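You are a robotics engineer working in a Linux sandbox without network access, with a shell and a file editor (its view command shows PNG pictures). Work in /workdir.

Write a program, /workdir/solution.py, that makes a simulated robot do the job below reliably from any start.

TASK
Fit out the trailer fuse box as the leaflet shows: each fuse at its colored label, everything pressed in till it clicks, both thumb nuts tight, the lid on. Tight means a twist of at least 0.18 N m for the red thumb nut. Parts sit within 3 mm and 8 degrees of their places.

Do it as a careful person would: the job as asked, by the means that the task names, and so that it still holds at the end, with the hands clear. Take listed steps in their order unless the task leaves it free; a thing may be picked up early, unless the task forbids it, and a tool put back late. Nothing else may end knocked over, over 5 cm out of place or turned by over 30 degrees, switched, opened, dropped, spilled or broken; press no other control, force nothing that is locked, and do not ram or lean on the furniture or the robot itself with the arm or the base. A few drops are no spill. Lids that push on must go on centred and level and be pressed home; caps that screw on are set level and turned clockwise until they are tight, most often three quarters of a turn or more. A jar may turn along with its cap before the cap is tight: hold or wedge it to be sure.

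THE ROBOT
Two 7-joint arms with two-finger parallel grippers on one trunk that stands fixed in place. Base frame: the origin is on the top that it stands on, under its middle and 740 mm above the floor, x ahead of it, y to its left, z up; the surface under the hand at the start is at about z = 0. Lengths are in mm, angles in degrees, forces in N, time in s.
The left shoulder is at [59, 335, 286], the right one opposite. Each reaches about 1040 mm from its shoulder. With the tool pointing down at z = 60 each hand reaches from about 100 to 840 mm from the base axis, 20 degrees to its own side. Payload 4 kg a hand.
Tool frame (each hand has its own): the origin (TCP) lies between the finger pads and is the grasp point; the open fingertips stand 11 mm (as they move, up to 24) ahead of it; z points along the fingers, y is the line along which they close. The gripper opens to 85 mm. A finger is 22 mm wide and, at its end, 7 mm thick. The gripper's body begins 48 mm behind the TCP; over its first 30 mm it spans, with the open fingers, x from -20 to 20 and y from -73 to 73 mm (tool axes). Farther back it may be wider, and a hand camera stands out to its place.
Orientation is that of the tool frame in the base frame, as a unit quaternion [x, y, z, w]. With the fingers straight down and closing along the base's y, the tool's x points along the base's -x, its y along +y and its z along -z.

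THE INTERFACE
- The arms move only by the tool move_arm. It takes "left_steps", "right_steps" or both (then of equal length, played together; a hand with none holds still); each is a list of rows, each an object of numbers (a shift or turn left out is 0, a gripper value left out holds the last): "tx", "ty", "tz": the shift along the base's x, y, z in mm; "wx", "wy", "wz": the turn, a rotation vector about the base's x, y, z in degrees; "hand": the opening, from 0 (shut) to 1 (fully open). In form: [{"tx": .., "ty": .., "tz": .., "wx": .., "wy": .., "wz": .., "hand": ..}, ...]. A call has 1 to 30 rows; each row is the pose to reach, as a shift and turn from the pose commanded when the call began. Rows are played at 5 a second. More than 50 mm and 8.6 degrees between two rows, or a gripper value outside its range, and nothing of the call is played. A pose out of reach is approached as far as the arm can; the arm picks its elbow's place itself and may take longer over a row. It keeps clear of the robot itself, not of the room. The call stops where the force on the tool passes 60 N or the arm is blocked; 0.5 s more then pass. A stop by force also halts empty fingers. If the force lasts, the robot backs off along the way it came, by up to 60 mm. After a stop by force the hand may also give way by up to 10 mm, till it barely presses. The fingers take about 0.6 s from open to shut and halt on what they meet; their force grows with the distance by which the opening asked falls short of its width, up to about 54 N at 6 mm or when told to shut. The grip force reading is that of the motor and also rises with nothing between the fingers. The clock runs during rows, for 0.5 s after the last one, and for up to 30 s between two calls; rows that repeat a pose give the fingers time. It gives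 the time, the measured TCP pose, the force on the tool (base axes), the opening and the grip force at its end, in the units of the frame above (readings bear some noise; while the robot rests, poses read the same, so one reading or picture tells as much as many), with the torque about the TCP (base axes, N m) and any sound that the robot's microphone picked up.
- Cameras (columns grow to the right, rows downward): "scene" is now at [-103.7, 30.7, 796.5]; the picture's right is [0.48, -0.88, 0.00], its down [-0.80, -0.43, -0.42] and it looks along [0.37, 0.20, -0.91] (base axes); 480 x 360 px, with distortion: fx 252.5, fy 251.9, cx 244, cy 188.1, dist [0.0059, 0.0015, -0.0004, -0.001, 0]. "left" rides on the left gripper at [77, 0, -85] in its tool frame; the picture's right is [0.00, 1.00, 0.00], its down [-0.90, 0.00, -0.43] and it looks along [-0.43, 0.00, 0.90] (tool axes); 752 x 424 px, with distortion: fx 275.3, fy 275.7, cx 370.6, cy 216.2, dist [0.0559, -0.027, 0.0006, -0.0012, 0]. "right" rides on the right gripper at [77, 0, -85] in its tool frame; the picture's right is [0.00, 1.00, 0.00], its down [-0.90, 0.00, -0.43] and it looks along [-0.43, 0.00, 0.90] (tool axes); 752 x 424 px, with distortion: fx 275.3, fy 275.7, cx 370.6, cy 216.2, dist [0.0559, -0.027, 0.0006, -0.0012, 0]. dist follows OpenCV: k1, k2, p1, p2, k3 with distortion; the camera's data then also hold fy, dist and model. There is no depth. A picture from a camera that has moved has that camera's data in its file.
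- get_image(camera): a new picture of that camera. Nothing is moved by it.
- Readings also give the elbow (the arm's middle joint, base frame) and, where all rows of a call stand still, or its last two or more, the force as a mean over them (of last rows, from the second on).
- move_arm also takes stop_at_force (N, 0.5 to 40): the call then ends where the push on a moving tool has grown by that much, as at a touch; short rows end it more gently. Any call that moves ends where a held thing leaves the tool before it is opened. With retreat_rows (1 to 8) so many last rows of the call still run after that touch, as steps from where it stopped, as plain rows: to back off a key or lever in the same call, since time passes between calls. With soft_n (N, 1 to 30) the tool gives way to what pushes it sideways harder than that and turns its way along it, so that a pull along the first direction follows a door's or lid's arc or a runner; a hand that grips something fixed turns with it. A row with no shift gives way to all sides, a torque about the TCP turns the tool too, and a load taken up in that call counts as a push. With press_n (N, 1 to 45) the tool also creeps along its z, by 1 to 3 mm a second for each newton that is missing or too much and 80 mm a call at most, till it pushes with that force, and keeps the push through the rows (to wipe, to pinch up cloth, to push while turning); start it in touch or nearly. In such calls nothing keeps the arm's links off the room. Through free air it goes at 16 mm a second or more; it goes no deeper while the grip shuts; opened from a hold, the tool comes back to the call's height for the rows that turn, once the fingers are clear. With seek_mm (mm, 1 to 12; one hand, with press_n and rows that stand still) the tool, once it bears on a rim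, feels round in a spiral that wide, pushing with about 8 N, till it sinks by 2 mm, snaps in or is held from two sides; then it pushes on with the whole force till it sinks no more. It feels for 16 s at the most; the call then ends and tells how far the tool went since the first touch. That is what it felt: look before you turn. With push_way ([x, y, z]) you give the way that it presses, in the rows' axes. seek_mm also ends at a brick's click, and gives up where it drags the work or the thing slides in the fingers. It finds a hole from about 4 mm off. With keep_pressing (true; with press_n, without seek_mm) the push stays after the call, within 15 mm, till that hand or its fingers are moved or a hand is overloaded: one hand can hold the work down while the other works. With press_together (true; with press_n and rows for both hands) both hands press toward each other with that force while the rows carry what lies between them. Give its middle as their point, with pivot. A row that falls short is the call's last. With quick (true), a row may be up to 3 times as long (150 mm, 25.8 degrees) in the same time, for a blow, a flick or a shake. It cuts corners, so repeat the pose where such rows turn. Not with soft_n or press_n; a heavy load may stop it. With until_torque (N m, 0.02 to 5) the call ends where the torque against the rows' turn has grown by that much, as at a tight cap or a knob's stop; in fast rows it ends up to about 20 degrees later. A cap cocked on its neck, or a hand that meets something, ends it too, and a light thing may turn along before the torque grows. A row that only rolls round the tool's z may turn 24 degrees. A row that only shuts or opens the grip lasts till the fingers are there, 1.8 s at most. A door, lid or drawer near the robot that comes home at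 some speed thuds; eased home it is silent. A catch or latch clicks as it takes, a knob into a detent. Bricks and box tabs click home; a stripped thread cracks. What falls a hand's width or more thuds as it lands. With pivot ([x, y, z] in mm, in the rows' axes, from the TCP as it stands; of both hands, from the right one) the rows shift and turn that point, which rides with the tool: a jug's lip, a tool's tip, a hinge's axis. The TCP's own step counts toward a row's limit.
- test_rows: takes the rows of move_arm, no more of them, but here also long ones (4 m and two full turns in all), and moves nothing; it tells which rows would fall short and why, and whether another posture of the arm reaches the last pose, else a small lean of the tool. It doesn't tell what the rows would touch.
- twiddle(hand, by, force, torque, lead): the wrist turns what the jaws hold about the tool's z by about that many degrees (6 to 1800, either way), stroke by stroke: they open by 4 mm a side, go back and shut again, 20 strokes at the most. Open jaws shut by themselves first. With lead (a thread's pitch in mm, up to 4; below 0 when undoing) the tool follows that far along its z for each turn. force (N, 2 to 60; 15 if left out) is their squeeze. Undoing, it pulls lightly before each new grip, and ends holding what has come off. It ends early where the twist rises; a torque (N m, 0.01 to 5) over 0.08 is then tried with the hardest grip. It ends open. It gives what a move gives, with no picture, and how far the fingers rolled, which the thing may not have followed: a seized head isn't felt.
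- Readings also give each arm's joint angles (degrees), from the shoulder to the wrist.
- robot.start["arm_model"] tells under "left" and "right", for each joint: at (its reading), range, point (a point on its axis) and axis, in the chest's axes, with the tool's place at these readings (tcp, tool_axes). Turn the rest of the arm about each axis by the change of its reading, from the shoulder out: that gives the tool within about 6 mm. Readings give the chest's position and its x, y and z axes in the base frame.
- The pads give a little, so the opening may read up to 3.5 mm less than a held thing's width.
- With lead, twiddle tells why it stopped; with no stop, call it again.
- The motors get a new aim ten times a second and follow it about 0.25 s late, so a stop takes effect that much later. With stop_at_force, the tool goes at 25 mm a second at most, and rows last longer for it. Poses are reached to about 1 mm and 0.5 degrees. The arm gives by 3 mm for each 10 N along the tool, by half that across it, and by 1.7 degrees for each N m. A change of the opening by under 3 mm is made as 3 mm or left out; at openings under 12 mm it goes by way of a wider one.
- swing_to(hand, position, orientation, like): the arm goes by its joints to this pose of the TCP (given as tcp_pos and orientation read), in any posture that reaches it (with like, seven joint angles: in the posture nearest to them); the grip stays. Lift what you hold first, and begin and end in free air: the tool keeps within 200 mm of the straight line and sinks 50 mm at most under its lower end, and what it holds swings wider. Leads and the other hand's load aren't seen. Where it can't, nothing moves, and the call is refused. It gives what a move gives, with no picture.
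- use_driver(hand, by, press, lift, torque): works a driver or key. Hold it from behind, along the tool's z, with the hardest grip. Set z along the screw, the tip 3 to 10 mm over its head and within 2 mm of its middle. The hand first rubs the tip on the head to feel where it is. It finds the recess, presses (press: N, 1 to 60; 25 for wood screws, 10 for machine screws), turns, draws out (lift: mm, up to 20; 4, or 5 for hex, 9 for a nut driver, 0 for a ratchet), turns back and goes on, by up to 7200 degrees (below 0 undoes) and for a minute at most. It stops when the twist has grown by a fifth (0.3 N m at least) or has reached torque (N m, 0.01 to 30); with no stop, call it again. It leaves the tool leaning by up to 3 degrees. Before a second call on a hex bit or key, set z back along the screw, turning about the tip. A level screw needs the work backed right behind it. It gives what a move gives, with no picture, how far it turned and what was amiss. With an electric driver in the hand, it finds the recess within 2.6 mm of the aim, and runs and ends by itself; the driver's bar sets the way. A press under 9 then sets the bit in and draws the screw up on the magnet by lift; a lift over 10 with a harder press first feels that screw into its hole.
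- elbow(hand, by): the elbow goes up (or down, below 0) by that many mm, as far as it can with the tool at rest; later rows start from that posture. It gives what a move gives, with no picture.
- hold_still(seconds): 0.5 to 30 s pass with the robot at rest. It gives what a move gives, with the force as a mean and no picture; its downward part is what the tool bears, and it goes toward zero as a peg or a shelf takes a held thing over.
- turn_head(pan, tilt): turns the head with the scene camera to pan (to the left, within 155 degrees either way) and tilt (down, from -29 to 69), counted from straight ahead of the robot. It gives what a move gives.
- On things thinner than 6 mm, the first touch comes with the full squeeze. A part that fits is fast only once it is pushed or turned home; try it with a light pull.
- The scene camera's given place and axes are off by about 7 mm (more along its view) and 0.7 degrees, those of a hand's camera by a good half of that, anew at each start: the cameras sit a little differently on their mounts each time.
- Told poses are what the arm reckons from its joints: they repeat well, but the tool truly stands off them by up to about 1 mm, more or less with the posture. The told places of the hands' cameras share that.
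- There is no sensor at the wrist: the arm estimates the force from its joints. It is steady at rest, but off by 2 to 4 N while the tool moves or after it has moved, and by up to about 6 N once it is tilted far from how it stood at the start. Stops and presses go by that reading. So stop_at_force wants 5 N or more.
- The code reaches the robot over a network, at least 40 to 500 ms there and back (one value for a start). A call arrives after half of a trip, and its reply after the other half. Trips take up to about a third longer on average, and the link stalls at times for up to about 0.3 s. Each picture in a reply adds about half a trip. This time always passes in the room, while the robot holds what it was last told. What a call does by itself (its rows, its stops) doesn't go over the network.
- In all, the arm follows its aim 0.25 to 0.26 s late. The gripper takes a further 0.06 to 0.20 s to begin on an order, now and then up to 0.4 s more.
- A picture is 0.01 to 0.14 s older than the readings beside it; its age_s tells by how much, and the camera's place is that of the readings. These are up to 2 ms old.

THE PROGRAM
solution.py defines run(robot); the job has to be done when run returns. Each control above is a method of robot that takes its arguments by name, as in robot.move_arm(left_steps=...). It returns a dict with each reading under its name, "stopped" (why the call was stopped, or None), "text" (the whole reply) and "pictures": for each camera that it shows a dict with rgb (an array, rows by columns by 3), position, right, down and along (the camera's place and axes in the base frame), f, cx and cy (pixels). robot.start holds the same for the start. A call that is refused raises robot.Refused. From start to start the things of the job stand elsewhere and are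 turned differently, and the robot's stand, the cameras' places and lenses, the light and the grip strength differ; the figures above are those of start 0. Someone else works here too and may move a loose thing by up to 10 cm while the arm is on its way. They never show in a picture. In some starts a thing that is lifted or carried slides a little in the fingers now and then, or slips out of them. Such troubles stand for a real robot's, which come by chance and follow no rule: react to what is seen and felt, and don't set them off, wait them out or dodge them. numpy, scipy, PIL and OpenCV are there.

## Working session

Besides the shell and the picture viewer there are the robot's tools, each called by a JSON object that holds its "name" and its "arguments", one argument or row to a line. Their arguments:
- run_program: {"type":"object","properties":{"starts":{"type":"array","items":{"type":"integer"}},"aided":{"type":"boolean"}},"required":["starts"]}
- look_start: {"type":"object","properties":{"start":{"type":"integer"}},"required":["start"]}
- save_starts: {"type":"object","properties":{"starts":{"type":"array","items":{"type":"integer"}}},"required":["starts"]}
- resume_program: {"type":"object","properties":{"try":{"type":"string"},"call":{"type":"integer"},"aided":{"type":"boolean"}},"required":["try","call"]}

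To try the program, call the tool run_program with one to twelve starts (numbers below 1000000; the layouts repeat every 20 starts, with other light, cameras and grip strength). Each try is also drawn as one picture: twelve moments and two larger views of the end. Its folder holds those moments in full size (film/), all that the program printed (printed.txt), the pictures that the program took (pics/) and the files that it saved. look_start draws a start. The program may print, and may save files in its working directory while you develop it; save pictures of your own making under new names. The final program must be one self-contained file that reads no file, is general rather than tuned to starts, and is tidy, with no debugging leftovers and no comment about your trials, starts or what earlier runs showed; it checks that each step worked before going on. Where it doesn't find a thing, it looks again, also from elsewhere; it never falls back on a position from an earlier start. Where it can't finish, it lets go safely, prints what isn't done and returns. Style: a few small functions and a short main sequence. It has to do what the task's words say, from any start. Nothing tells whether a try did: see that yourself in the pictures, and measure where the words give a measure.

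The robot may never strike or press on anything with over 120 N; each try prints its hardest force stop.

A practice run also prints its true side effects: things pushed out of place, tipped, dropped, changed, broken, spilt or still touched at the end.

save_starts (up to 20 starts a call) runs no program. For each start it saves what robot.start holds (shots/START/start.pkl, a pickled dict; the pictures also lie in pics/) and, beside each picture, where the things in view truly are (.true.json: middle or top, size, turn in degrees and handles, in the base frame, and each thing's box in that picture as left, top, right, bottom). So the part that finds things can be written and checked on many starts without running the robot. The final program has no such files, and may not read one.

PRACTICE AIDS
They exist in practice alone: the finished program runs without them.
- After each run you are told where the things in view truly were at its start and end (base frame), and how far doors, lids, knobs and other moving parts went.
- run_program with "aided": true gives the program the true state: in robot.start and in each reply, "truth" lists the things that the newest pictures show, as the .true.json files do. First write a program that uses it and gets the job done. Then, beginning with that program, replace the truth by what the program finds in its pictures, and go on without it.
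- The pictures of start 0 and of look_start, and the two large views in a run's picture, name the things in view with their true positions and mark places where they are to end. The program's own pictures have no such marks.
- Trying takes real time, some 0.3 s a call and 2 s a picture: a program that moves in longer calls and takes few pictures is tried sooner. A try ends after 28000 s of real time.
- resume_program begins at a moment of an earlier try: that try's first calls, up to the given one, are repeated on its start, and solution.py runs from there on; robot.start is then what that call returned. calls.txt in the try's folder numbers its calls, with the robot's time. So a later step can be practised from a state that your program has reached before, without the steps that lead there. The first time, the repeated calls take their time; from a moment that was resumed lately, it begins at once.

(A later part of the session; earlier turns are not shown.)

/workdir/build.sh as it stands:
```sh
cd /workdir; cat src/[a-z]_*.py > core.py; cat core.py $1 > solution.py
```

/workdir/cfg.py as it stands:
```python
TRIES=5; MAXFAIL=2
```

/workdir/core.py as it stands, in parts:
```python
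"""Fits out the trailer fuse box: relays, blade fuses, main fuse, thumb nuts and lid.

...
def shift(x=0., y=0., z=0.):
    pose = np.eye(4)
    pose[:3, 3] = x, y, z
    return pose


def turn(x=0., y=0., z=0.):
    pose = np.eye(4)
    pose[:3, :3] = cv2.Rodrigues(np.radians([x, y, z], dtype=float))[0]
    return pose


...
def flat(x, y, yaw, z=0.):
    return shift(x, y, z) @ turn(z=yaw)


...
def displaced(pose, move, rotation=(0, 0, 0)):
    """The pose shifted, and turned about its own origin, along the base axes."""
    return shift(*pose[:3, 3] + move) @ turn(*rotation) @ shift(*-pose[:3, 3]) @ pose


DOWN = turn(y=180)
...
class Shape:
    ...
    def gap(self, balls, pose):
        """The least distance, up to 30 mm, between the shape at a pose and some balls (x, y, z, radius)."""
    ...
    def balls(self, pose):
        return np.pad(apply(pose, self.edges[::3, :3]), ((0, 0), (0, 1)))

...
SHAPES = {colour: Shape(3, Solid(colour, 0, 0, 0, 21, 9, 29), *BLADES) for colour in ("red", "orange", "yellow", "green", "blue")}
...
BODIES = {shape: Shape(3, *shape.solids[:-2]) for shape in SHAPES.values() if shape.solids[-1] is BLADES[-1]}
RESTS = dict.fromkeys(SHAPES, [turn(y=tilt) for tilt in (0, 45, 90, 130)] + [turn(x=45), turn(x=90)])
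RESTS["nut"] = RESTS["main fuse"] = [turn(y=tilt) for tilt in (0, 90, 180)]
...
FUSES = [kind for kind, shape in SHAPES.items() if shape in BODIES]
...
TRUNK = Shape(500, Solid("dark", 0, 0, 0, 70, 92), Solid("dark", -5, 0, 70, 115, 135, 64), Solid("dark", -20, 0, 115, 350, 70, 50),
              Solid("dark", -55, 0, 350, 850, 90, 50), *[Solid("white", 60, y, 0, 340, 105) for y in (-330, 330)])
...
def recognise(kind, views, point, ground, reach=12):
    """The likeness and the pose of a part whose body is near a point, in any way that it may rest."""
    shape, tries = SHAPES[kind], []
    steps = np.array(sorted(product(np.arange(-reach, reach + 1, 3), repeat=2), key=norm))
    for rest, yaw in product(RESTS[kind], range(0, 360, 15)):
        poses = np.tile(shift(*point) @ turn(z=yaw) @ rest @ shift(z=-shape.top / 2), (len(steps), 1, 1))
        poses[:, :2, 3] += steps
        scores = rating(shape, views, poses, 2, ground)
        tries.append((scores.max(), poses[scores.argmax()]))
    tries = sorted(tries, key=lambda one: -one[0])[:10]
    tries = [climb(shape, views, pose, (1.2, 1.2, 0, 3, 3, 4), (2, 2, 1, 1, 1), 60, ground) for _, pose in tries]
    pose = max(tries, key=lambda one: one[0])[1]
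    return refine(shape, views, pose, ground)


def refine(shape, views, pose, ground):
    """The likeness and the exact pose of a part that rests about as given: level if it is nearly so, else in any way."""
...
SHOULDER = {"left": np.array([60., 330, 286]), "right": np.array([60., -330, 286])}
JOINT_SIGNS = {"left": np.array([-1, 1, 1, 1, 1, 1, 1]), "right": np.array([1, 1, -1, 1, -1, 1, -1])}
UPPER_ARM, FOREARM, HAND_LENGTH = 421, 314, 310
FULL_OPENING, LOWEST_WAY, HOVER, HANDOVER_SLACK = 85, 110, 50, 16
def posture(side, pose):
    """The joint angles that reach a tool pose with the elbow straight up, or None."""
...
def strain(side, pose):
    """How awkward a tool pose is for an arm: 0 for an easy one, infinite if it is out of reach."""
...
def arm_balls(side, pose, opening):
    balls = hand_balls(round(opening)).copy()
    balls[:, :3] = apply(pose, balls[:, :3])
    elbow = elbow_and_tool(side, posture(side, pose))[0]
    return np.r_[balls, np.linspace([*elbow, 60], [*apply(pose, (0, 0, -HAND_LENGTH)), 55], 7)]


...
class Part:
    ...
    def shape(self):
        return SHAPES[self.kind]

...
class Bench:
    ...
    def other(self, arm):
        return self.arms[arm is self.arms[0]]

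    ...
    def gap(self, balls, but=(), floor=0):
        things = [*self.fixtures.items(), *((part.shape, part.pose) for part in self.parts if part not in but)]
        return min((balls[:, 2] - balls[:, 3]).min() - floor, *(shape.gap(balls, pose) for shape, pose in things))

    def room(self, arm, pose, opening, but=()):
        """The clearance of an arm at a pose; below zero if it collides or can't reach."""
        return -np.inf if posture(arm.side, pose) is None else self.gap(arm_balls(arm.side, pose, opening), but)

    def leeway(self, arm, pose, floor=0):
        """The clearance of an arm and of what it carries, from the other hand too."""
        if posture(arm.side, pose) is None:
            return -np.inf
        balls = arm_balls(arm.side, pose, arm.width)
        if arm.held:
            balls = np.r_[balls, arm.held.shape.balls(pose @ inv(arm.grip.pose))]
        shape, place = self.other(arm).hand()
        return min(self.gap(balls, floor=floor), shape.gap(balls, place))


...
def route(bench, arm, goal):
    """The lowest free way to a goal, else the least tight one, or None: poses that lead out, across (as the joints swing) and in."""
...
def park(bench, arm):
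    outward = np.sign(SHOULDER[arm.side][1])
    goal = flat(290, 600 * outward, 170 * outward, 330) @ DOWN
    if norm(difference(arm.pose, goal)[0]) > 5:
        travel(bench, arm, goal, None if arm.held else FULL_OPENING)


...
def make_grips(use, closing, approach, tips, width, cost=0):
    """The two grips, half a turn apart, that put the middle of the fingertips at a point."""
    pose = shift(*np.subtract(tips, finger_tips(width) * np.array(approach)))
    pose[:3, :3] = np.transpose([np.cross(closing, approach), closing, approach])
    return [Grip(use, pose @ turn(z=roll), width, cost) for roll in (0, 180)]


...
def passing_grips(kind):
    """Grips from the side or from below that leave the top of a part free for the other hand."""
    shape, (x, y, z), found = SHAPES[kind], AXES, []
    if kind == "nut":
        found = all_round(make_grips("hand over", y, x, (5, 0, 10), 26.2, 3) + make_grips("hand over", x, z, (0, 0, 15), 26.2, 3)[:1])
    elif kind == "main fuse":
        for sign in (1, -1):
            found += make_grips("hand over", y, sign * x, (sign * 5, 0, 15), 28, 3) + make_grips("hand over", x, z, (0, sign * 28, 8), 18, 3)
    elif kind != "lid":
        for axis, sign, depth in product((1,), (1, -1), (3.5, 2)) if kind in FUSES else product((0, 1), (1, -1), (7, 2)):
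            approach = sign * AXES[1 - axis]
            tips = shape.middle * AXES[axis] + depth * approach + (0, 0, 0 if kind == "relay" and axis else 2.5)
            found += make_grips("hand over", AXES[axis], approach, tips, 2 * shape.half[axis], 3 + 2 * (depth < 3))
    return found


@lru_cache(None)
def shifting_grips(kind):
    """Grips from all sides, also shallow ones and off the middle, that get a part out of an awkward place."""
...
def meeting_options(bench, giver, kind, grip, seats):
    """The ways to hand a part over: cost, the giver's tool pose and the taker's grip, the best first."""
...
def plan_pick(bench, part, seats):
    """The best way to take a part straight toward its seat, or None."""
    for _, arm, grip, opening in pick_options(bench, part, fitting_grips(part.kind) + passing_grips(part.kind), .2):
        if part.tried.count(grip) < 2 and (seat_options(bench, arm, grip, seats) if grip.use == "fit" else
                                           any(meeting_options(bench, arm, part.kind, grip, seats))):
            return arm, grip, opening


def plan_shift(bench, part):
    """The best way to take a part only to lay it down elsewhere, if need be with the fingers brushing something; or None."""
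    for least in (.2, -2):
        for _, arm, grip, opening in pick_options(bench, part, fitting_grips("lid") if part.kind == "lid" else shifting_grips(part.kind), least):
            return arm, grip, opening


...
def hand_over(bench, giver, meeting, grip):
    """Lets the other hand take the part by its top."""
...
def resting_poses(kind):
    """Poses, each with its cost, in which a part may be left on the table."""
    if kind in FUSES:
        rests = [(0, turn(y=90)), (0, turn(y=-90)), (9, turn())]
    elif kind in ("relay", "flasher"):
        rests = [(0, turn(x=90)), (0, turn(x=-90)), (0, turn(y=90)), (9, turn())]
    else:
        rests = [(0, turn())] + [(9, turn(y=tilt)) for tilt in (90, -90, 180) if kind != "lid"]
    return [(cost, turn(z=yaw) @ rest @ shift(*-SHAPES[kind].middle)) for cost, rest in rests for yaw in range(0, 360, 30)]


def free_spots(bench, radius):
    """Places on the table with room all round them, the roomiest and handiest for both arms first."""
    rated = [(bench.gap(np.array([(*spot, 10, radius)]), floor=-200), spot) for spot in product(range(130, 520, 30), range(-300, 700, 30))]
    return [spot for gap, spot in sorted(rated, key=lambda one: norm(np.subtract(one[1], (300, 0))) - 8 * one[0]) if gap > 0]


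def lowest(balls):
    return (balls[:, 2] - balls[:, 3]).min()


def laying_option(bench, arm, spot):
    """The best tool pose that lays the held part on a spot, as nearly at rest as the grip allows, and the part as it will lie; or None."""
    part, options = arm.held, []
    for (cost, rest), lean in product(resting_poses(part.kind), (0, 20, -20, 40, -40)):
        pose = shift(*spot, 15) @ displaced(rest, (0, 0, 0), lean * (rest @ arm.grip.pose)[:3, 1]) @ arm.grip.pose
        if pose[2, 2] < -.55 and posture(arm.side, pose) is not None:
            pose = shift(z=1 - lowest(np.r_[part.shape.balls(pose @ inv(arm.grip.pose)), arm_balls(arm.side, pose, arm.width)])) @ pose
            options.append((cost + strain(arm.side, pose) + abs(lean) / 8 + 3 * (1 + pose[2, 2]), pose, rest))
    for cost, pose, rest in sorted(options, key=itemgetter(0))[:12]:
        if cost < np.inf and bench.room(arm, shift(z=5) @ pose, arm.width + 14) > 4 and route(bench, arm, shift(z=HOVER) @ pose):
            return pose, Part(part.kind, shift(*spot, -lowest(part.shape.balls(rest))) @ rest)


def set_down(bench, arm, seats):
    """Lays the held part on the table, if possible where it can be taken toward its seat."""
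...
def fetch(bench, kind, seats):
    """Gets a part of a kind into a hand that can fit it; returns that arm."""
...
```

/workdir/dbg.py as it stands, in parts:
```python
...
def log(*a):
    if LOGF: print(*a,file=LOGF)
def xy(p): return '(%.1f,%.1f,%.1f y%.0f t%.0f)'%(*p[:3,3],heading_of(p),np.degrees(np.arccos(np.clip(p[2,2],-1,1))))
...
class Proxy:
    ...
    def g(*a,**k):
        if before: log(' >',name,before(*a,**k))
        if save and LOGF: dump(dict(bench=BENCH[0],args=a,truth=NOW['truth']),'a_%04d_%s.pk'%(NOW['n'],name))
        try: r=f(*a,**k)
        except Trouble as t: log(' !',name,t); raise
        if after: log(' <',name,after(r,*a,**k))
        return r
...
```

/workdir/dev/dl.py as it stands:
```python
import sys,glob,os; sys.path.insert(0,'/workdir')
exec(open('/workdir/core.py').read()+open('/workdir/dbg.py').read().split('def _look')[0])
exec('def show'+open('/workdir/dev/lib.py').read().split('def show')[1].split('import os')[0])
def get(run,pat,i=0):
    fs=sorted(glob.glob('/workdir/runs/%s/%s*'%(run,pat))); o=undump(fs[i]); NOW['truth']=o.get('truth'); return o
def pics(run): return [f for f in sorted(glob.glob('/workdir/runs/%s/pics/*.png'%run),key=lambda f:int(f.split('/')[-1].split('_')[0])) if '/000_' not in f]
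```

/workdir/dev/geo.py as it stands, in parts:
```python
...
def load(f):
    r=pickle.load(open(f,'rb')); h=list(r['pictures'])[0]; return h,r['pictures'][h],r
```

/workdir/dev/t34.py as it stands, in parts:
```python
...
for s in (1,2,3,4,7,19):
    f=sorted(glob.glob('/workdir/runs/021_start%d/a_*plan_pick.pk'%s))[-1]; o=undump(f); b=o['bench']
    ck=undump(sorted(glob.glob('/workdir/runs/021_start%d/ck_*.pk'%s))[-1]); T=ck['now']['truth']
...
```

```bash
cd /workdir && cat > tmp/t11.py <<'E'
exec(open('/workdir/dev/dl.py').read())
o=get('049_start203','a_*plan_shift.pk',-1); b,part=o['args']; arm,grip,op=plan_shift(b,part); print(arm.side,grip.pose.round(2))
pose=shift(z=50)@part.pose@grip.pose; b.parts.remove(part); arm.held,arm.grip,arm.pose=part,grip,pose
arm.reply=dict(arm.reply); arm.reply.update({arm.side+'_tcp_pos':pose[:3,3],arm.side+'_orientation':Rotation.from_matrix(pose[:3,:3]).as_quat(),arm.side+'_gripper_width':9,arm.side+'_joint angles':posture(arm.side,pose)})
spots=free_spots(b,norm(part.shape.half[:2])+30); print(len(spots),spots[:120:4])
for spot in spots[:12:4]:
    opts=[]
    for (cost, rest), lean in product(resting_poses(part.kind), (0, 20, -20, 40, -40)):
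        p = shift(*spot, 15) @ displaced(rest, (0, 0, 0), lean * (rest @ arm.grip.pose)[:3, 1]) @ arm.grip.pose
        if p[2, 2] < -.55 and posture(arm.side, p) is not None:
            p = shift(z=1 - lowest(np.r_[part.shape.balls(p @ inv(arm.grip.pose)), arm_balls(arm.side, p, arm.width)])) @ p
            opts.append((lean,round(p[2,3]),round(strain(arm.side,p),1),round(b.room(arm,shift(z=5)@p,23),1),bool(route(b,arm,shift(z=50)@p))))
    print(spot,opts)
E
python tmp/t11.py 2>&1 | sed 's/np.float64//g' | cut -c1-600; grep -n "pick left shift" -A12 runs/049_start203/log.txt | tail -14 | cut -c1-150
```

```text
left [[ 0.   1.   0.   0. ]
 [-0.3  0.  -1.  15.9]
 [-1.   0.   0.3  6.2]
 [ 0.   0.   0.   1. ]]
170 [(190, 0), (190, 60), (160, -30), (190, -120), (160, -120), (160, -150), (190, -180), (160, -180), (130, 30), (130, 60), (160, 210), (220, -60), (130, -210), (340, -270), (370, -270), (400, -270), (310, -300), (250, -300), (400, -300), (220, -150), (190, 330), (190, 360), (160, 270), (220, 150), (310, -240), (160, 420), (190, 450), (460, -240), (160, 480), (250, 480)]
(190, 0) []
(190, 60) []
(160, -30) []
--
1392: < pick left shift grip [ 0.  15.9  6.5] est [209   1  66] y-89 t88 | err [ 5.  -0.4 -2.5] true y1.0 t171
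1393- > set_down 
1394- ! set_down there is no room to lay it down
1395- > recover 
1396-   #1025 2486s swing r n0  -> [ 290.1 -599.4  329.8] F [-0.6 -0.7 -0.6] w 85.0   
1397-   #1026 2487s swing l n0  -> [207.4   2.7  81.9] F [-1.5  2.1 -2.8] w 8.8   
1398-   #1027 2488s move_ l n2  -> [207.3   2.7  81.8] F [-1.8  1.9 -3. ] w 8.8   
1399-   #1028 2490s move_ l n1 {'stop_at_force': 40} -> [207.5   3.  110.1] F [-1.   3.  -1.7] w 8.8   
1400- < recover 
1401- > set_down 
1402- ! set_down there is no room to lay it down
1403- > recover 
1404-   #1029 2491s swing r n0  -> [ 290.1 -599.5  329.8] F [-0.4 -0.6 -0.5] w 85.0   
```

```bash
cd /workdir && cat > tmp/t12.py <<'E'
exec(open('/workdir/dev/dl.py').read())
import time
def put(arm,pose,w):
    arm.pose=pose; arm.reply=dict(arm.reply); arm.reply.update({arm.side+'_tcp_pos':pose[:3,3],arm.side+'_orientation':Rotation.from_matrix(pose[:3,:3]).as_quat(),arm.side+'_gripper_width':w,arm.side+'_joint angles':posture(arm.side,pose)})
for i in range(6):
    o=get('049_start205','a_*plan_pick.pk',i); b,part,seats=o['args']
    if part.kind=='flasher': break
for a in b.arms: put(a,flat(290,600*np.sign(SHOULDER[a.side][1]),170*np.sign(SHOULDER[a.side][1]),330)@DOWN,85)
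for yaw in (20,110,200,290):
    part.pose=flat(178,-172,yaw,31)@turn(y=180); b.parts=[p for p in b.parts if p is not part]+[part]
    arm,grip,op=plan_pick(b,part,seats) or plan_shift(b,part); home=arm.pose
    put(arm,shift(z=50)@part.pose@grip.pose,28); arm.held,arm.grip=part,grip; b.parts.remove(part)
    spots=free_spots(b,norm(part.shape.half[:2])+30); chosen=None
    for option in islice(filter(None,(laying_option(b,arm,s) for s in spots[:120:4])),10):
        chosen=chosen or option
        if plan_pick(b,option[1],seats): chosen=option; break
    p=chosen[0]; print(arm.side,grip.use,'lay',xy(p),p[:3,2].round(2).tolist(),'q',posture(arm.side,p).round(),'room %.0f %.0f'%(b.room(arm,p,42),b.room(arm,shift(z=50)@p,28)),'trunk %.0f'%TRUNK.gap(arm_balls(arm.side,shift(z=50)@p,28),np.eye(4)),end=' ')
    arm.held=None; b.parts.append(chosen[1]); put(arm,p@shift(z=-50),42); t=time.time(); print('out',bool(route(b,arm,home)),'%.1fs'%(time.time()-t),'q',posture(arm.side,arm.pose), 'trunk %.0f'%TRUNK.gap(arm_balls(arm.side,arm.pose,42),np.eye(4))); b.parts.remove(chosen[1]); put(arm,home,85)
E
python tmp/t12.py 2>&1 | sed 's/np.float64//g; s/  */ /g' | cut -c1-300
```

```text
left shift lay (190.0,-69.1,31.8 y-90 t130) [0.0, 0.77, -0.64] q [ 78. 71. 0. 56. 9. 102. 9.] room 1 25 trunk 25 out False 0.2s q [ 79.1 74.2 0. 41.8 9.1 113.2 10.7] trunk 17
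left shift lay (190.0,-69.1,31.8 y-90 t130) [0.0, 0.77, -0.64] q [ 78. 71. 0. 56. 9. 102. 9.] room 1 25 trunk 25 out False 0.2s q [ 79.1 74.2 0. 41.8 9.1 113.2 10.7] trunk 17
left shift lay (190.0,-69.3,31.8 y-90 t130) [0.0, 0.77, -0.64] q [ 78. 71. 0. 56. 9. 102. 9.] room 1 25 trunk 25 out False 0.2s q [ 79.1 74.2 0. 41.7 9.1 113.3 10.7] trunk 17
left shift lay (199.3,-60.0,30.7 y-180 t130) [-0.77, 0.0, -0.64] q [ 46. 61. 0. 85. -35. 76. 156.] room 9 30 trunk 30 out True 0.1s q [ 43.2 59.6 0. 79.3 -31.9 83.2 153.1] trunk 30
```

```bash
cd /workdir && python - <<'E'
def sub(f,a,b):
    s=open(f).read(); assert s.count(a)==1,(f,a,s.count(a)); open(f,'w').write(s.replace(a,b))
sub('src/a_geom.py','for tilt in (0, 45, 90, 130)]','for tilt in (0, 45, 90, 130, 180)]')
sub('src/b_see.py','''    return refine(shape, views, pose, ground)
''','''    score, pose = refine(shape, views, pose, ground)
    if kind not in FUSES:
        return score, pose
    end_for_end = pose @ shift(z=shape.solids[0].top) @ turn(y=180)
    return max((score, pose), refine(shape, views, end_for_end, ground), key=itemgetter(0))
''')
sub('src/b_see.py','''is near a point, in any way that it may rest."""''','''is near a point, in any way that it may rest. A fuse's blades may be at either end."""''')
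sub('src/d_bench.py','''        if posture(arm.side, pose) is None:
            return -np.inf
''','''        angles = posture(arm.side, pose)
        if angles is None or abs(angles[5]) > WRIST_LIMIT:
            return -np.inf
''')
sub('src/c_arm.py','UPPER_ARM, FOREARM, HAND_LENGTH = 421, 314, 310','UPPER_ARM, FOREARM, HAND_LENGTH, WRIST_LIMIT = 421, 314, 310, 119')
s=open('src/f_handle.py').read()
a=s.index('    if kind in FUSES:\n        rests'); b=s.index('def free_spots')
s=s[:a]+'''    handy = [(0, 90), (0, -90)] if kind in FUSES else [(90, 0), (-90, 0), (0, 90)] if kind in ("relay", "flasher") else [(0, 0)]
    tilts = handy if kind == "lid" else [(0, 0), (0, 90), (0, -90), (0, 180), (90, 0), (-90, 0)]
    return [(9 * (tilt not in handy), turn(z=yaw) @ turn(*tilt) @ shift(*-SHAPES[kind].middle)) for tilt in tilts for yaw in range(0, 360, 30)]


'''+s[b:]
open('src/f_handle.py','w').write(s)
sub('src/f_handle.py','''2 * shape.half[axis], 3 + 2 * (depth < 3))
    return found
''','''2 * shape.half[axis], 3 + 2 * (depth < 3))
    if kind in FUSES:
        for closing, approach, tips, width in ((y, z, (0, 0, 10), 29), (x, y, (0, 3.5, -6), 9), (x, -y, (0, -3.5, -6), 9)):
            found += make_grips("hand over", closing, approach, tips, width, 5)
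    return found
''')
sub('src/f_handle.py','''        if cost < np.inf and bench.room(arm, shift(z=5) @ pose, arm.width + 14) > 4 and route(bench, arm, shift(z=HOVER) @ pose):
''','''        if (cost < np.inf and bench.room(arm, shift(z=5) @ pose, arm.width + 14) > 4
                and all(route(bench, arm, way) for way in (shift(z=HOVER) @ pose, pose @ shift(z=-HOVER)))):
''')
E
sh build.sh "" && cp old/solution_048.py solution.py && awk 'length>150' core.py; python - <<'E'
import pickle
s=pickle.load(open(sorted(__import__('glob').glob('/workdir/shots/*/start.pkl'))[0],'rb'))
m=s['arm_model']['left']; print([j['range'] for j in (m['joints'] if 'joints' in m else m.values()) if isinstance(j,dict) and 'range' in j])
E
python tmp/t12.py 2>&1 | sed 's/np.float64//g; s/  */ /g' | cut -c1-200
```

```text
[]
left shift lay (199.1,-60.0,30.5 y180 t130) [-0.77, 0.0, -0.64] q [ 46. 61. 0. 85. -35. 76. 156.] room 9 30 trunk 30 out True 0.1s q [ 43.2 59.6 0. 79.3 -31.9 83.2 153.1] trunk 30
left shift lay (199.1,-60.0,30.5 y180 t130) [-0.77, 0.0, -0.64] q [ 46. 61. 0. 85. -35. 76. 156.] room 9 30 trunk 30 out True 0.1s q [ 43.2 59.6 0. 79.3 -31.9 83.2 153.1] trunk 30
left shift lay (164.7,21.9,31.8 y-60 t130) [-0.38, 0.66, -0.64] q [66. 62. 0. 81. -5. 87. -4.] room 1 29 trunk 30 out True 0.1s q [66.1 62.3 0. 71.8 -4.7 95.7 -4.4] trunk 30
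left shift lay (199.3,-60.0,30.7 y-180 t130) [-0.77, 0.0, -0.64] q [ 46. 61. 0. 85. -35. 76. 156.] room 9 30 trunk 30 out True 0.1s q [ 43.2 59.6 0. 79.3 -31.9 83.2 153.1] trunk 30
```

```bash
cd /workdir && python - <<'E'
import pickle,glob
s=pickle.load(open(sorted(glob.glob('/workdir/shots/*/start.pkl'))[0],'rb'))
import re; print(re.findall(r"'range': \[[^\]]*\]",str(s['arm_model']['left'])))
E
cat > tmp/t13.py <<'E'
exec(open('/workdir/dev/dl.py').read())
import time
def put(arm,pose,w):
    arm.pose=pose; arm.reply=dict(arm.reply); arm.reply.update({arm.side+'_tcp_pos':pose[:3,3],arm.side+'_orientation':Rotation.from_matrix(pose[:3,:3]).as_quat(),arm.side+'_gripper_width':w,arm.side+'_joint angles':posture(arm.side,pose)})
o=get('049_start203','a_*plan_shift.pk',-1); b,part=o['args']; b.parts.remove(part); rng=np.random.default_rng(1)
homes=[flat(290,600*np.sign(SHOULDER[a.side][1]),170*np.sign(SHOULDER[a.side][1]),330)@DOWN for a in b.arms]
spots=free_spots(b,30)
for kind,tilts in (('blue',((0,180),(90,0),(0,90))),('breaker',((90,0),(0,90))),('relay',((0,180),(0,-98))),('flasher',((0,180),)),('nut',((0,90),(0,180))),('main fuse',((0,90),))):
  seats={'nut':[flat(31,-150,y,39.3) for y in range(0,360,45)],'main fuse':[flat(0,-150,y,30) for y in (90,-90)],'relay':[flat(47,-78,0,35)],'flasher':[flat(47,26,0,35)]}.get(kind,[flat(-6,-80,y,35) for y in (0,180)])
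  for tilt in tilts:
    res=Counter()
    for k in range(8):
        for a,h in zip(b.arms,homes): put(a,h,85); a.held=None
        rest=turn(z=rng.uniform(0,360))@turn(*tilt)@shift(*-SHAPES[kind].middle); p=Part(kind,shift(*spots[rng.integers(len(spots))],-lowest(SHAPES[kind].balls(rest)))@rest); b.parts.append(p)
        plan=plan_pick(b,p,seats) or plan_shift(b,p); b.parts.remove(p)
        if not plan: res['none']+=1; continue
        arm,grip,_=plan; way=bool(route(b,arm,p.pose@grip.pose@shift(z=-50)))
        put(arm,shift(z=50)@p.pose@grip.pose,grip.width); arm.held,arm.grip=p,grip
        lay=any(laying_option(b,arm,s) for s in free_spots(b,norm(p.shape.half[:2])+30)[:120:4])
        res[grip.use+' w%.0f'%grip.width+('' if way else ' NOWAY')+('' if lay else ' NOLAY')]+=1
    print(kind,tilt,dict(res))
E
timeout 570 python tmp/t13.py
```

```text
["'range': [[-175.0, 175.0]"]
blue (0, 180) {'shift w9': 1, 'hand over w29': 6, 'shift w29': 1}
blue (90, 0) {'hand over w9': 7, 'shift w9': 1}
blue (0, 90) {'hand over w29': 7, 'shift w29': 1}
breaker (90, 0) {'hand over w9': 6, 'shift w9': 2}
breaker (0, 90) {'shift w29': 1, 'hand over w29': 6, 'shift w43': 1}
relay (0, 180) {'shift w31': 3, 'shift w28': 5}
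relay (0, -98) {'hand over w28': 8}
flasher (0, 180) {'shift w30': 5, 'shift w28': 3}
nut (0, 90) {'hand over w26': 4, 'shift w26': 4}
nut (0, 180) {'hand over w26': 7, 'shift w26': 1}
main fuse (0, 90) {'hand over w28': 7, 'shift w13': 1}
```

```bash
cd /workdir && python - <<'E'
import pickle,glob,re
s=pickle.load(open(sorted(glob.glob('/workdir/shots/*/start.pkl'))[0],'rb'))
print(re.findall(r"'range': [^:]*",str(s['arm_model']['left'])))
E
cat > tmp/cfg_flip3.py <<'E'
TRIES=6; MAXFAIL=3; ONLY=[4,5,6,8]
_rf=refine; LAST=[None]
def refine(shape,views,pose,ground):
    """test: no end-for-end check for a leaning fuse; the wrong end is taken on purpose once"""
    s,p=_rf(shape,views,pose,ground)
    if shape is SHAPES['blue'] and 35<np.degrees(np.arccos(p[2,2]))<60 and not LAST[0]: s-=.12
    return s,p
_ph=push_home
def push_home(*a): LAST[0]=1; return _ph(*a)
def upset(bench,kind,pick_grips):
    G=globals(); seats=[flat(-6,0,y,35) for y in (0,180)]
    arm=fetch(bench,kind,seats); fg,so,rp=G['fitting_grips'],G['seat_options'],G['resting_poses']
    G['fitting_grips']=lambda k:[replace(g,cost=0) for g in passing_grips(k) if pick_grips(g)]; G['seat_options']=lambda *a:[(0,None)]
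    m=next(meeting_options(bench,arm,kind,arm.grip,seats)); G['fitting_grips'],G['seat_options']=fg,so
    hand_over(bench,arm,*m[1:]); t=bench.other(arm)
    G['resting_poses']=lambda k:[(c,r) for c,r in rp(k) if (r@t.grip.pose)[2,2]<-.9]
    set_down(bench,t,[]); G['resting_poses']=rp; log('UPSET',kind)
    for a in bench.arms: park(bench,a)
_pi=plug_in; DONE=set()
def plug_in(bench,kind,place,*a):
    how={'green':lambda g:g.pose[2,2]>.9,'yellow':lambda g:abs(g.pose[1,2])>.9,'breaker':lambda g:abs(g.pose[1,2])>.9}.get(kind)
    if how and kind not in DONE:
        DONE.add(kind); upset(bench,kind,how); bench.parts=[p for p in bench.parts if p.kind!=kind or not p.measured or not setattr(p,'fitted',True)]
    _pi(bench,kind,place,*a)
E
sh build.sh "dbg.py tmp/cfg_flip3.py"
```

```text
["'range': [[-175.0, 175.0], [-126.0, 126.0], [-175.0, 175.0], [2.0, 145.0], [-175.0, 175.0], [-117.0, 117.0], [-175.0, 175.0]], 'point'"]
```

{"name": "run_program", "arguments": {
  "starts": [203,49],
  "aided": true
}}

```text
start 203: the program ran to its end; ended at 1030 s after 447 calls; force stops 0; side effects: none; picture: runs/050_start203/film.png
truly, at the start (base frame, mm): main fuse middle [307.0, -10.0, 29.0], turned 0.0 degrees; green blade fuse middle [360.0, -116.0, 27.0], turned -90.0 degrees; yellow blade fuse middle [405.0, -70.0, 27.0], turned -90.0 degrees; circuit breaker middle [405.0, -162.0, 32.0], turned -90.0 degrees; orange blade fuse middle [389.0, 77.0, 7.0], turned 43.0 degrees; blue blade fuse middle [462.0, -45.0, 20.0], turned 90.0 degrees; red blade fuse middle [360.0, -24.0, 27.0], turned -90.0 degrees; orange blade fuse middle [487.0, 141.0, 5.0], turned 67.0 degrees; yellow blade fuse middle [360.0, -70.0, 27.0], turned -90.0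 degrees; green blade fuse middle [640.0, -43.0, 5.0], turned 15.0 degrees; circuit breaker middle [360.0, -162.0, 32.0], turned -90.0 degrees; plug-in relay middle [254.0, -66.0, 14.0], turned 66.0 degrees; turn signal flasher middle [214.0, 47.0, 14.0], turned 115.0 degrees; plug-in relay middle [397.0, -243.0, 14.0], turned -29.0 degrees; plug-in relay middle [303.0, 89.0, 18.0], turned -93.0 degrees; red thumb nut middle [307.0, -100.0, 32.0], turned -90.0 degrees
truly, at the end (base frame, mm): main fuse middle [307.0, -10.0, 29.0], turned 0.0 degrees; green blade fuse middle [344.0, 350.0, 40.0], turned -90.0 degrees; yellow blade fuse middle [405.0, -70.0, 27.0], turned -90.0 degrees; circuit breaker middle [405.0, -162.0, 32.0], turned -90.0 degrees; orange blade fuse middle [389.0, 77.0, 7.0], turned 43.0 degrees; blue blade fuse middle [344.0, 190.0, 40.0], turned 90.0 degrees; red blade fuse middle [360.0, -24.0, 27.0], turned -90.0 degrees; orange blade fuse middle [487.0, 141.0, 5.0], turned 67.0 degrees; yellow blade fuse middle [344.0, 311.0, 40.0], turned 90.0 degrees; green blade fuse middle [640.0, -43.0, 5.0], turned 15.0 degrees; circuit breaker middle [344.0, 270.0, 45.0], turned -90.0 degrees; plug-in relay middle [254.0, -66.0, 14.0], turned 66.0 degrees; turn signal flasher middle [214.0, 47.0, 14.0], turned 115.0 degrees; plug-in relay middle [397.0, -243.0, 14.0], turned -29.0 degrees; plug-in relay middle [303.0, 89.0, 18.0], turned -93.0 degrees; red thumb nut middle [307.0, -100.0, 32.0], turned -90.0 degrees
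yellow at (-6, 40): it doesn't click

start 49: the program ran to its end; ended at 844 s after 372 calls; force stops 0; side effects: none; picture: runs/050_start49/film.png
truly, at the start (base frame, mm): main fuse middle [307.0, -410.0, 29.0], turned 0.0 degrees; green blade fuse middle [360.0, -516.0, 27.0], turned -90.0 degrees; yellow blade fuse middle [405.0, -470.0, 27.0], turned -90.0 degrees; circuit breaker middle [405.0, -562.0, 32.0], turned -90.0 degrees; orange blade fuse middle [360.0, -378.0, 27.0], turned -90.0 degrees; blue blade fuse middle [538.0, -392.0, 5.0], turned 174.0 degrees; red blade fuse middle [360.0, -424.0, 27.0], turned -90.0 degrees; orange blade fuse middle [410.0, -328.0, 6.0], turned -144.0 degrees; yellow blade fuse middle [360.0, -470.0, 27.0], turned -90.0 degrees; green blade fuse middle [459.0, -492.0, 19.0], turned 90.0 degrees; circuit breaker middle [360.0, -562.0, 32.0], turned -90.0 degrees; plug-in relay middle [246.0, -598.0, 14.0], turned 146.0 degrees; turn signal flasher middle [212.0, -432.0, 14.0], turned 7.0 degrees; plug-in relay middle [230.0, -157.0, 14.0], turned -109.0 degrees; plug-in relay middle [317.0, -658.0, 14.0], turned -139.0 degrees; red thumb nut middle [307.0, -500.0, 32.0], turned -90.0 degrees
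truly, at the end (base frame, mm): main fuse middle [307.0, -410.0, 29.0], turned 0.0 degrees; green blade fuse middle [344.0, -50.0, 40.0], turned 90.0 degrees; yellow blade fuse middle [405.0, -470.0, 27.0], turned -90.0 degrees; circuit breaker middle [405.0, -562.0, 32.0], turned -90.0 degrees; orange blade fuse middle [360.0, -378.0, 27.0], turned -90.0 degrees; blue blade fuse middle [344.0, -210.0, 40.0], turned 90.0 degrees; red blade fuse middle [360.0, -424.0, 27.0], turned -90.0 degrees; orange blade fuse middle [410.0, -328.0, 6.0], turned -144.0 degrees; yellow blade fuse middle [344.0, -90.0, 40.0], turned 90.0 degrees; green blade fuse middle [458.0, -492.0, 19.0], turned 90.0 degrees; circuit breaker middle [344.0, -130.0, 45.0], turned 90.0 degrees; plug-in relay middle [246.0, -598.0, 14.0], turned 146.0 degrees; turn signal flasher middle [212.0, -432.0, 14.0], turned 7.0 degrees; plug-in relay middle [230.0, -157.0, 14.0], turned -109.0 degrees; plug-in relay middle [317.0, -658.0, 14.0], turned -139.0 degrees; red thumb nut middle [307.0, -500.0, 32.0], turned -90.0 degrees
```

```bash
cd /workdir && cp old/solution_048.py solution.py; for s in 203 49; do echo == $s; W=135 ./lg 050_start$s 4 8 "^STEP\|UPSET\| ! \|< measure\|< plan_shift\|< pick\|< press\|> push_home\|> survey\|< peek\|Error"; done
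```

```text
== 203
STEP 4 green at (-6, 80) call 57 clock 172.6 cpu 62
 < pick right fit grip [-0. 0. 32.] est [360 -117 76] y0 t0 | err [0.1 -0.5 -0.6] true y-90.0 t0
UPSET green
 < measure ('green', True, 'est [160 -60 17] y-149 t180 | err [0. -0.1 -0.5] true y-60.0 t180')
 < pick right hand over grip [0.2 0. -12.9] est [160 -60 66] y-149 t180 | err [-0. -0.3 0.1] true y-59.0 t180
 < peek left fit grip [0. 0. 32.] est [343 350 54] y-0 t0 | err [0.2 -0.1 -0.5] true y-90.0 t0 seat y-0
 < press #143 n18 True [0.2 0.1 -0.1] F [-1.2 1.6 28.5] 
STEP 5 yellow at (-6, 40) call 145 clock 409.9 cpu 68
 < pick left fit grip [0. -0.4 31.7] est [360 -70 77] y0 t0 | err [-0.2 -0.6 -0.1] true y-90.0 t0
UPSET yellow
 < measure ('yellow', True, 'est [160 -59 15] y-30 t90 | err [-1. 0.4 -0.5] true y-120.0 t90')
 < pick left hand over grip [-0. 20.2 -6. ] est [162 -58 64] y-33 t90 | err [0.6 1.3 -0.5] true y-13.0 t90
 < peek right fit grip [0. 0. 32.] est [344 310 54] y180 t0 | err [0.4 -1. -1.6] true y90.0 t0 seat y-180
 < press #251 n38 False [-0.1 -0.4 0.6] F [-2.9 -3.7 42.4] STOP the arm was blocked
 > push_home 
 < press #282 n19 True [-0.5 0.8 1. ] F [-1.8 3.8 32.7] 
STEP 6 breaker at (-6, 0) call 282 clock 670.4 cpu 74
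 < pick right fit grip [-0. -0.4 36.5] est [360 -161 82] y2 t0 | err [0.4 0.1 0.2] true y-88.0 t0
UPSET breaker
 < measure ('breaker', True, 'est [163 -58 15] y-60 t90 | err [-1.5 -0.3 -0.5] true y30.0 t90')
 < pick left hand over grip [-0. 20.2 -6. ] est [163 -58 65] y-60 t90 | err [0. 0.2 -0.4] true y124.0 t90
 < peek right fit grip [0. 0. 36.5] est [344 270 60] y-180 t0 | err [0.4 -0.6 -0.3] true y-90.0 t0 seat y-180
 < press #365 n15 True [-0.2 -0.5 0.1] F [-1.2 -1.5 8.2] 
STEP 8 blue at (-6, -80) call 367 clock 857.5 cpu 79
 < measure ('blue', True, 'est [461 -45 20] y3 t48 | err [0.5 -0.3 0.6] true y90.0 t47')
 < plan_shift ('right', 'shift', (29.0), (45.0), '(461.6,-46.1,44.3 y1 t168)')
 < pick right shift grip [-18.8 -0. 21.2] est [462 -45 70] y3 t48 | err [-0.2 -0.4 0.6] true y90.0 t47
 < measure ('blue', True, 'est [159 -61 5] y8 t90 | err [-0.5 -0.7 -0.5] true y120.0 t90')
 < pick right hand over grip [-18.9 0. 2.5] est [160 -60 55] y105 t90 | err [0.8 0.5 -0.1] true y120.0 t90
 < peek left fit grip [0. 0. 32.] est [343 190 54] y-0 t0 | err [0. 0.2 0.3] true y90.0 t0 seat y-0
 < press #443 n16 True [0.7 0. 0.6] F [0.9 0.3 15.7] 
== 49
STEP 4 green at (-6, 80) call 57 clock 177.2 cpu 63
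 < pick right fit grip [-0. 0.3 32.1] est [360 -514 77] y0 t0 | err [0.1 1.6 -0.2] true y-90.0 t0
UPSET green
 < measure ('green', True, 'est [190 1 17] y30 t180 | err [1.2 0.7 -0.5] true y-60.0 t180')
 < pick left hand over grip [-0.2 -0. -12.3] est [191 1 67] y31 t180 | err [2. 1.4 -0.1] true y-60.0 t180
 < peek right fit grip [0. 0. 32.] est [343 -49 54] y0 t0 | err [-0.5 -0.3 -0.2] true y90.0 t0 seat y-0
 < press #139 n19 True [0.1 -0.6 0.3] F [-1.3 -3.6 25. ] 
STEP 5 yellow at (-6, 40) call 141 clock 379.5 cpu 68
 < pick right fit grip [-0. -0.2 31.9] est [360 -469 77] y0 t0 | err [0.5 1.1 0. ] true y-89.0 t0
UPSET yellow
 < measure ('yellow', True, 'est [190 1 15] y-150 t90 | err [0.4 0.9 -0.5] true y120.0 t90')
 < pick left hand over grip [-0. 20.3 -5.8] est [190 1 65] y-151 t90 | err [0.3 0.7 -0.4] true y-151.0 t90
 < peek right fit grip [0. 0. 32.] est [344 -89 55] y180 t0 | err [0.1 1. 0.6] true y90.0 t1 seat y180
 < press #227 n21 True [0.1 0.1 -0. ] F [-3.8 -1.9 33.2] 
STEP 6 breaker at (-6, 0) call 229 clock 560.9 cpu 73
 < pick right fit grip [0. -0.1 36. ] est [360 -561 82] y-0 t0 | err [0.3 -0. 0.3] true y-91.0 t0
UPSET breaker
 < measure ('breaker', True, 'est [190 1 15] y-150 t90 | err [0.1 0.9 -0.5] true y120.0 t90')
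 < pick left hand over grip [0. 19.6 -5.7] est [191 0 65] y-150 t90 | err [0.7 -0.1 -0.1] true y-160.0 t90
 < peek right fit grip [0. 0. 36.5] est [344 -129 60] y180 t0 | err [0. 0.1 -0.4] true y90.0 t0 seat y180
 < press #306 n12 True [0.1 -0.6 0.2] F [1.7 -3.2 3.7] 
STEP 8 blue at (-6, -80) call 308 clock 731.0 cpu 77
 < measure ('blue', True, 'est [538 -391 5] y45 t90 | err [-0.3 0.9 -0.5] true y174.0 t90')
 < pick right hand over grip [-19.4 -0. 2.9] est [538 -391 54] y42 t90 | err [0.1 0.9 0.3] true y174.0 t90
 < peek left fit grip [0. 0. 32.] est [345 -209 54] y0 t0 | err [-0.1 0. 1.4] true y90.0 t0 seat y0
 < press #368 n25 True [-0.6 -0.4 1.4] F [-3.2 0.1 29. ] 
```

```bash
cd /workdir && sed -i 's/421, 314, 310, 119/421, 314, 310, 117/' src/c_arm.py && rm -rf old/src9 && cp -r src old/src9 && echo "TRIES=8; MAXFAIL=2" > cfg.py && sh build.sh "dbg.py cfg.py"
```

```text
(no output)
```

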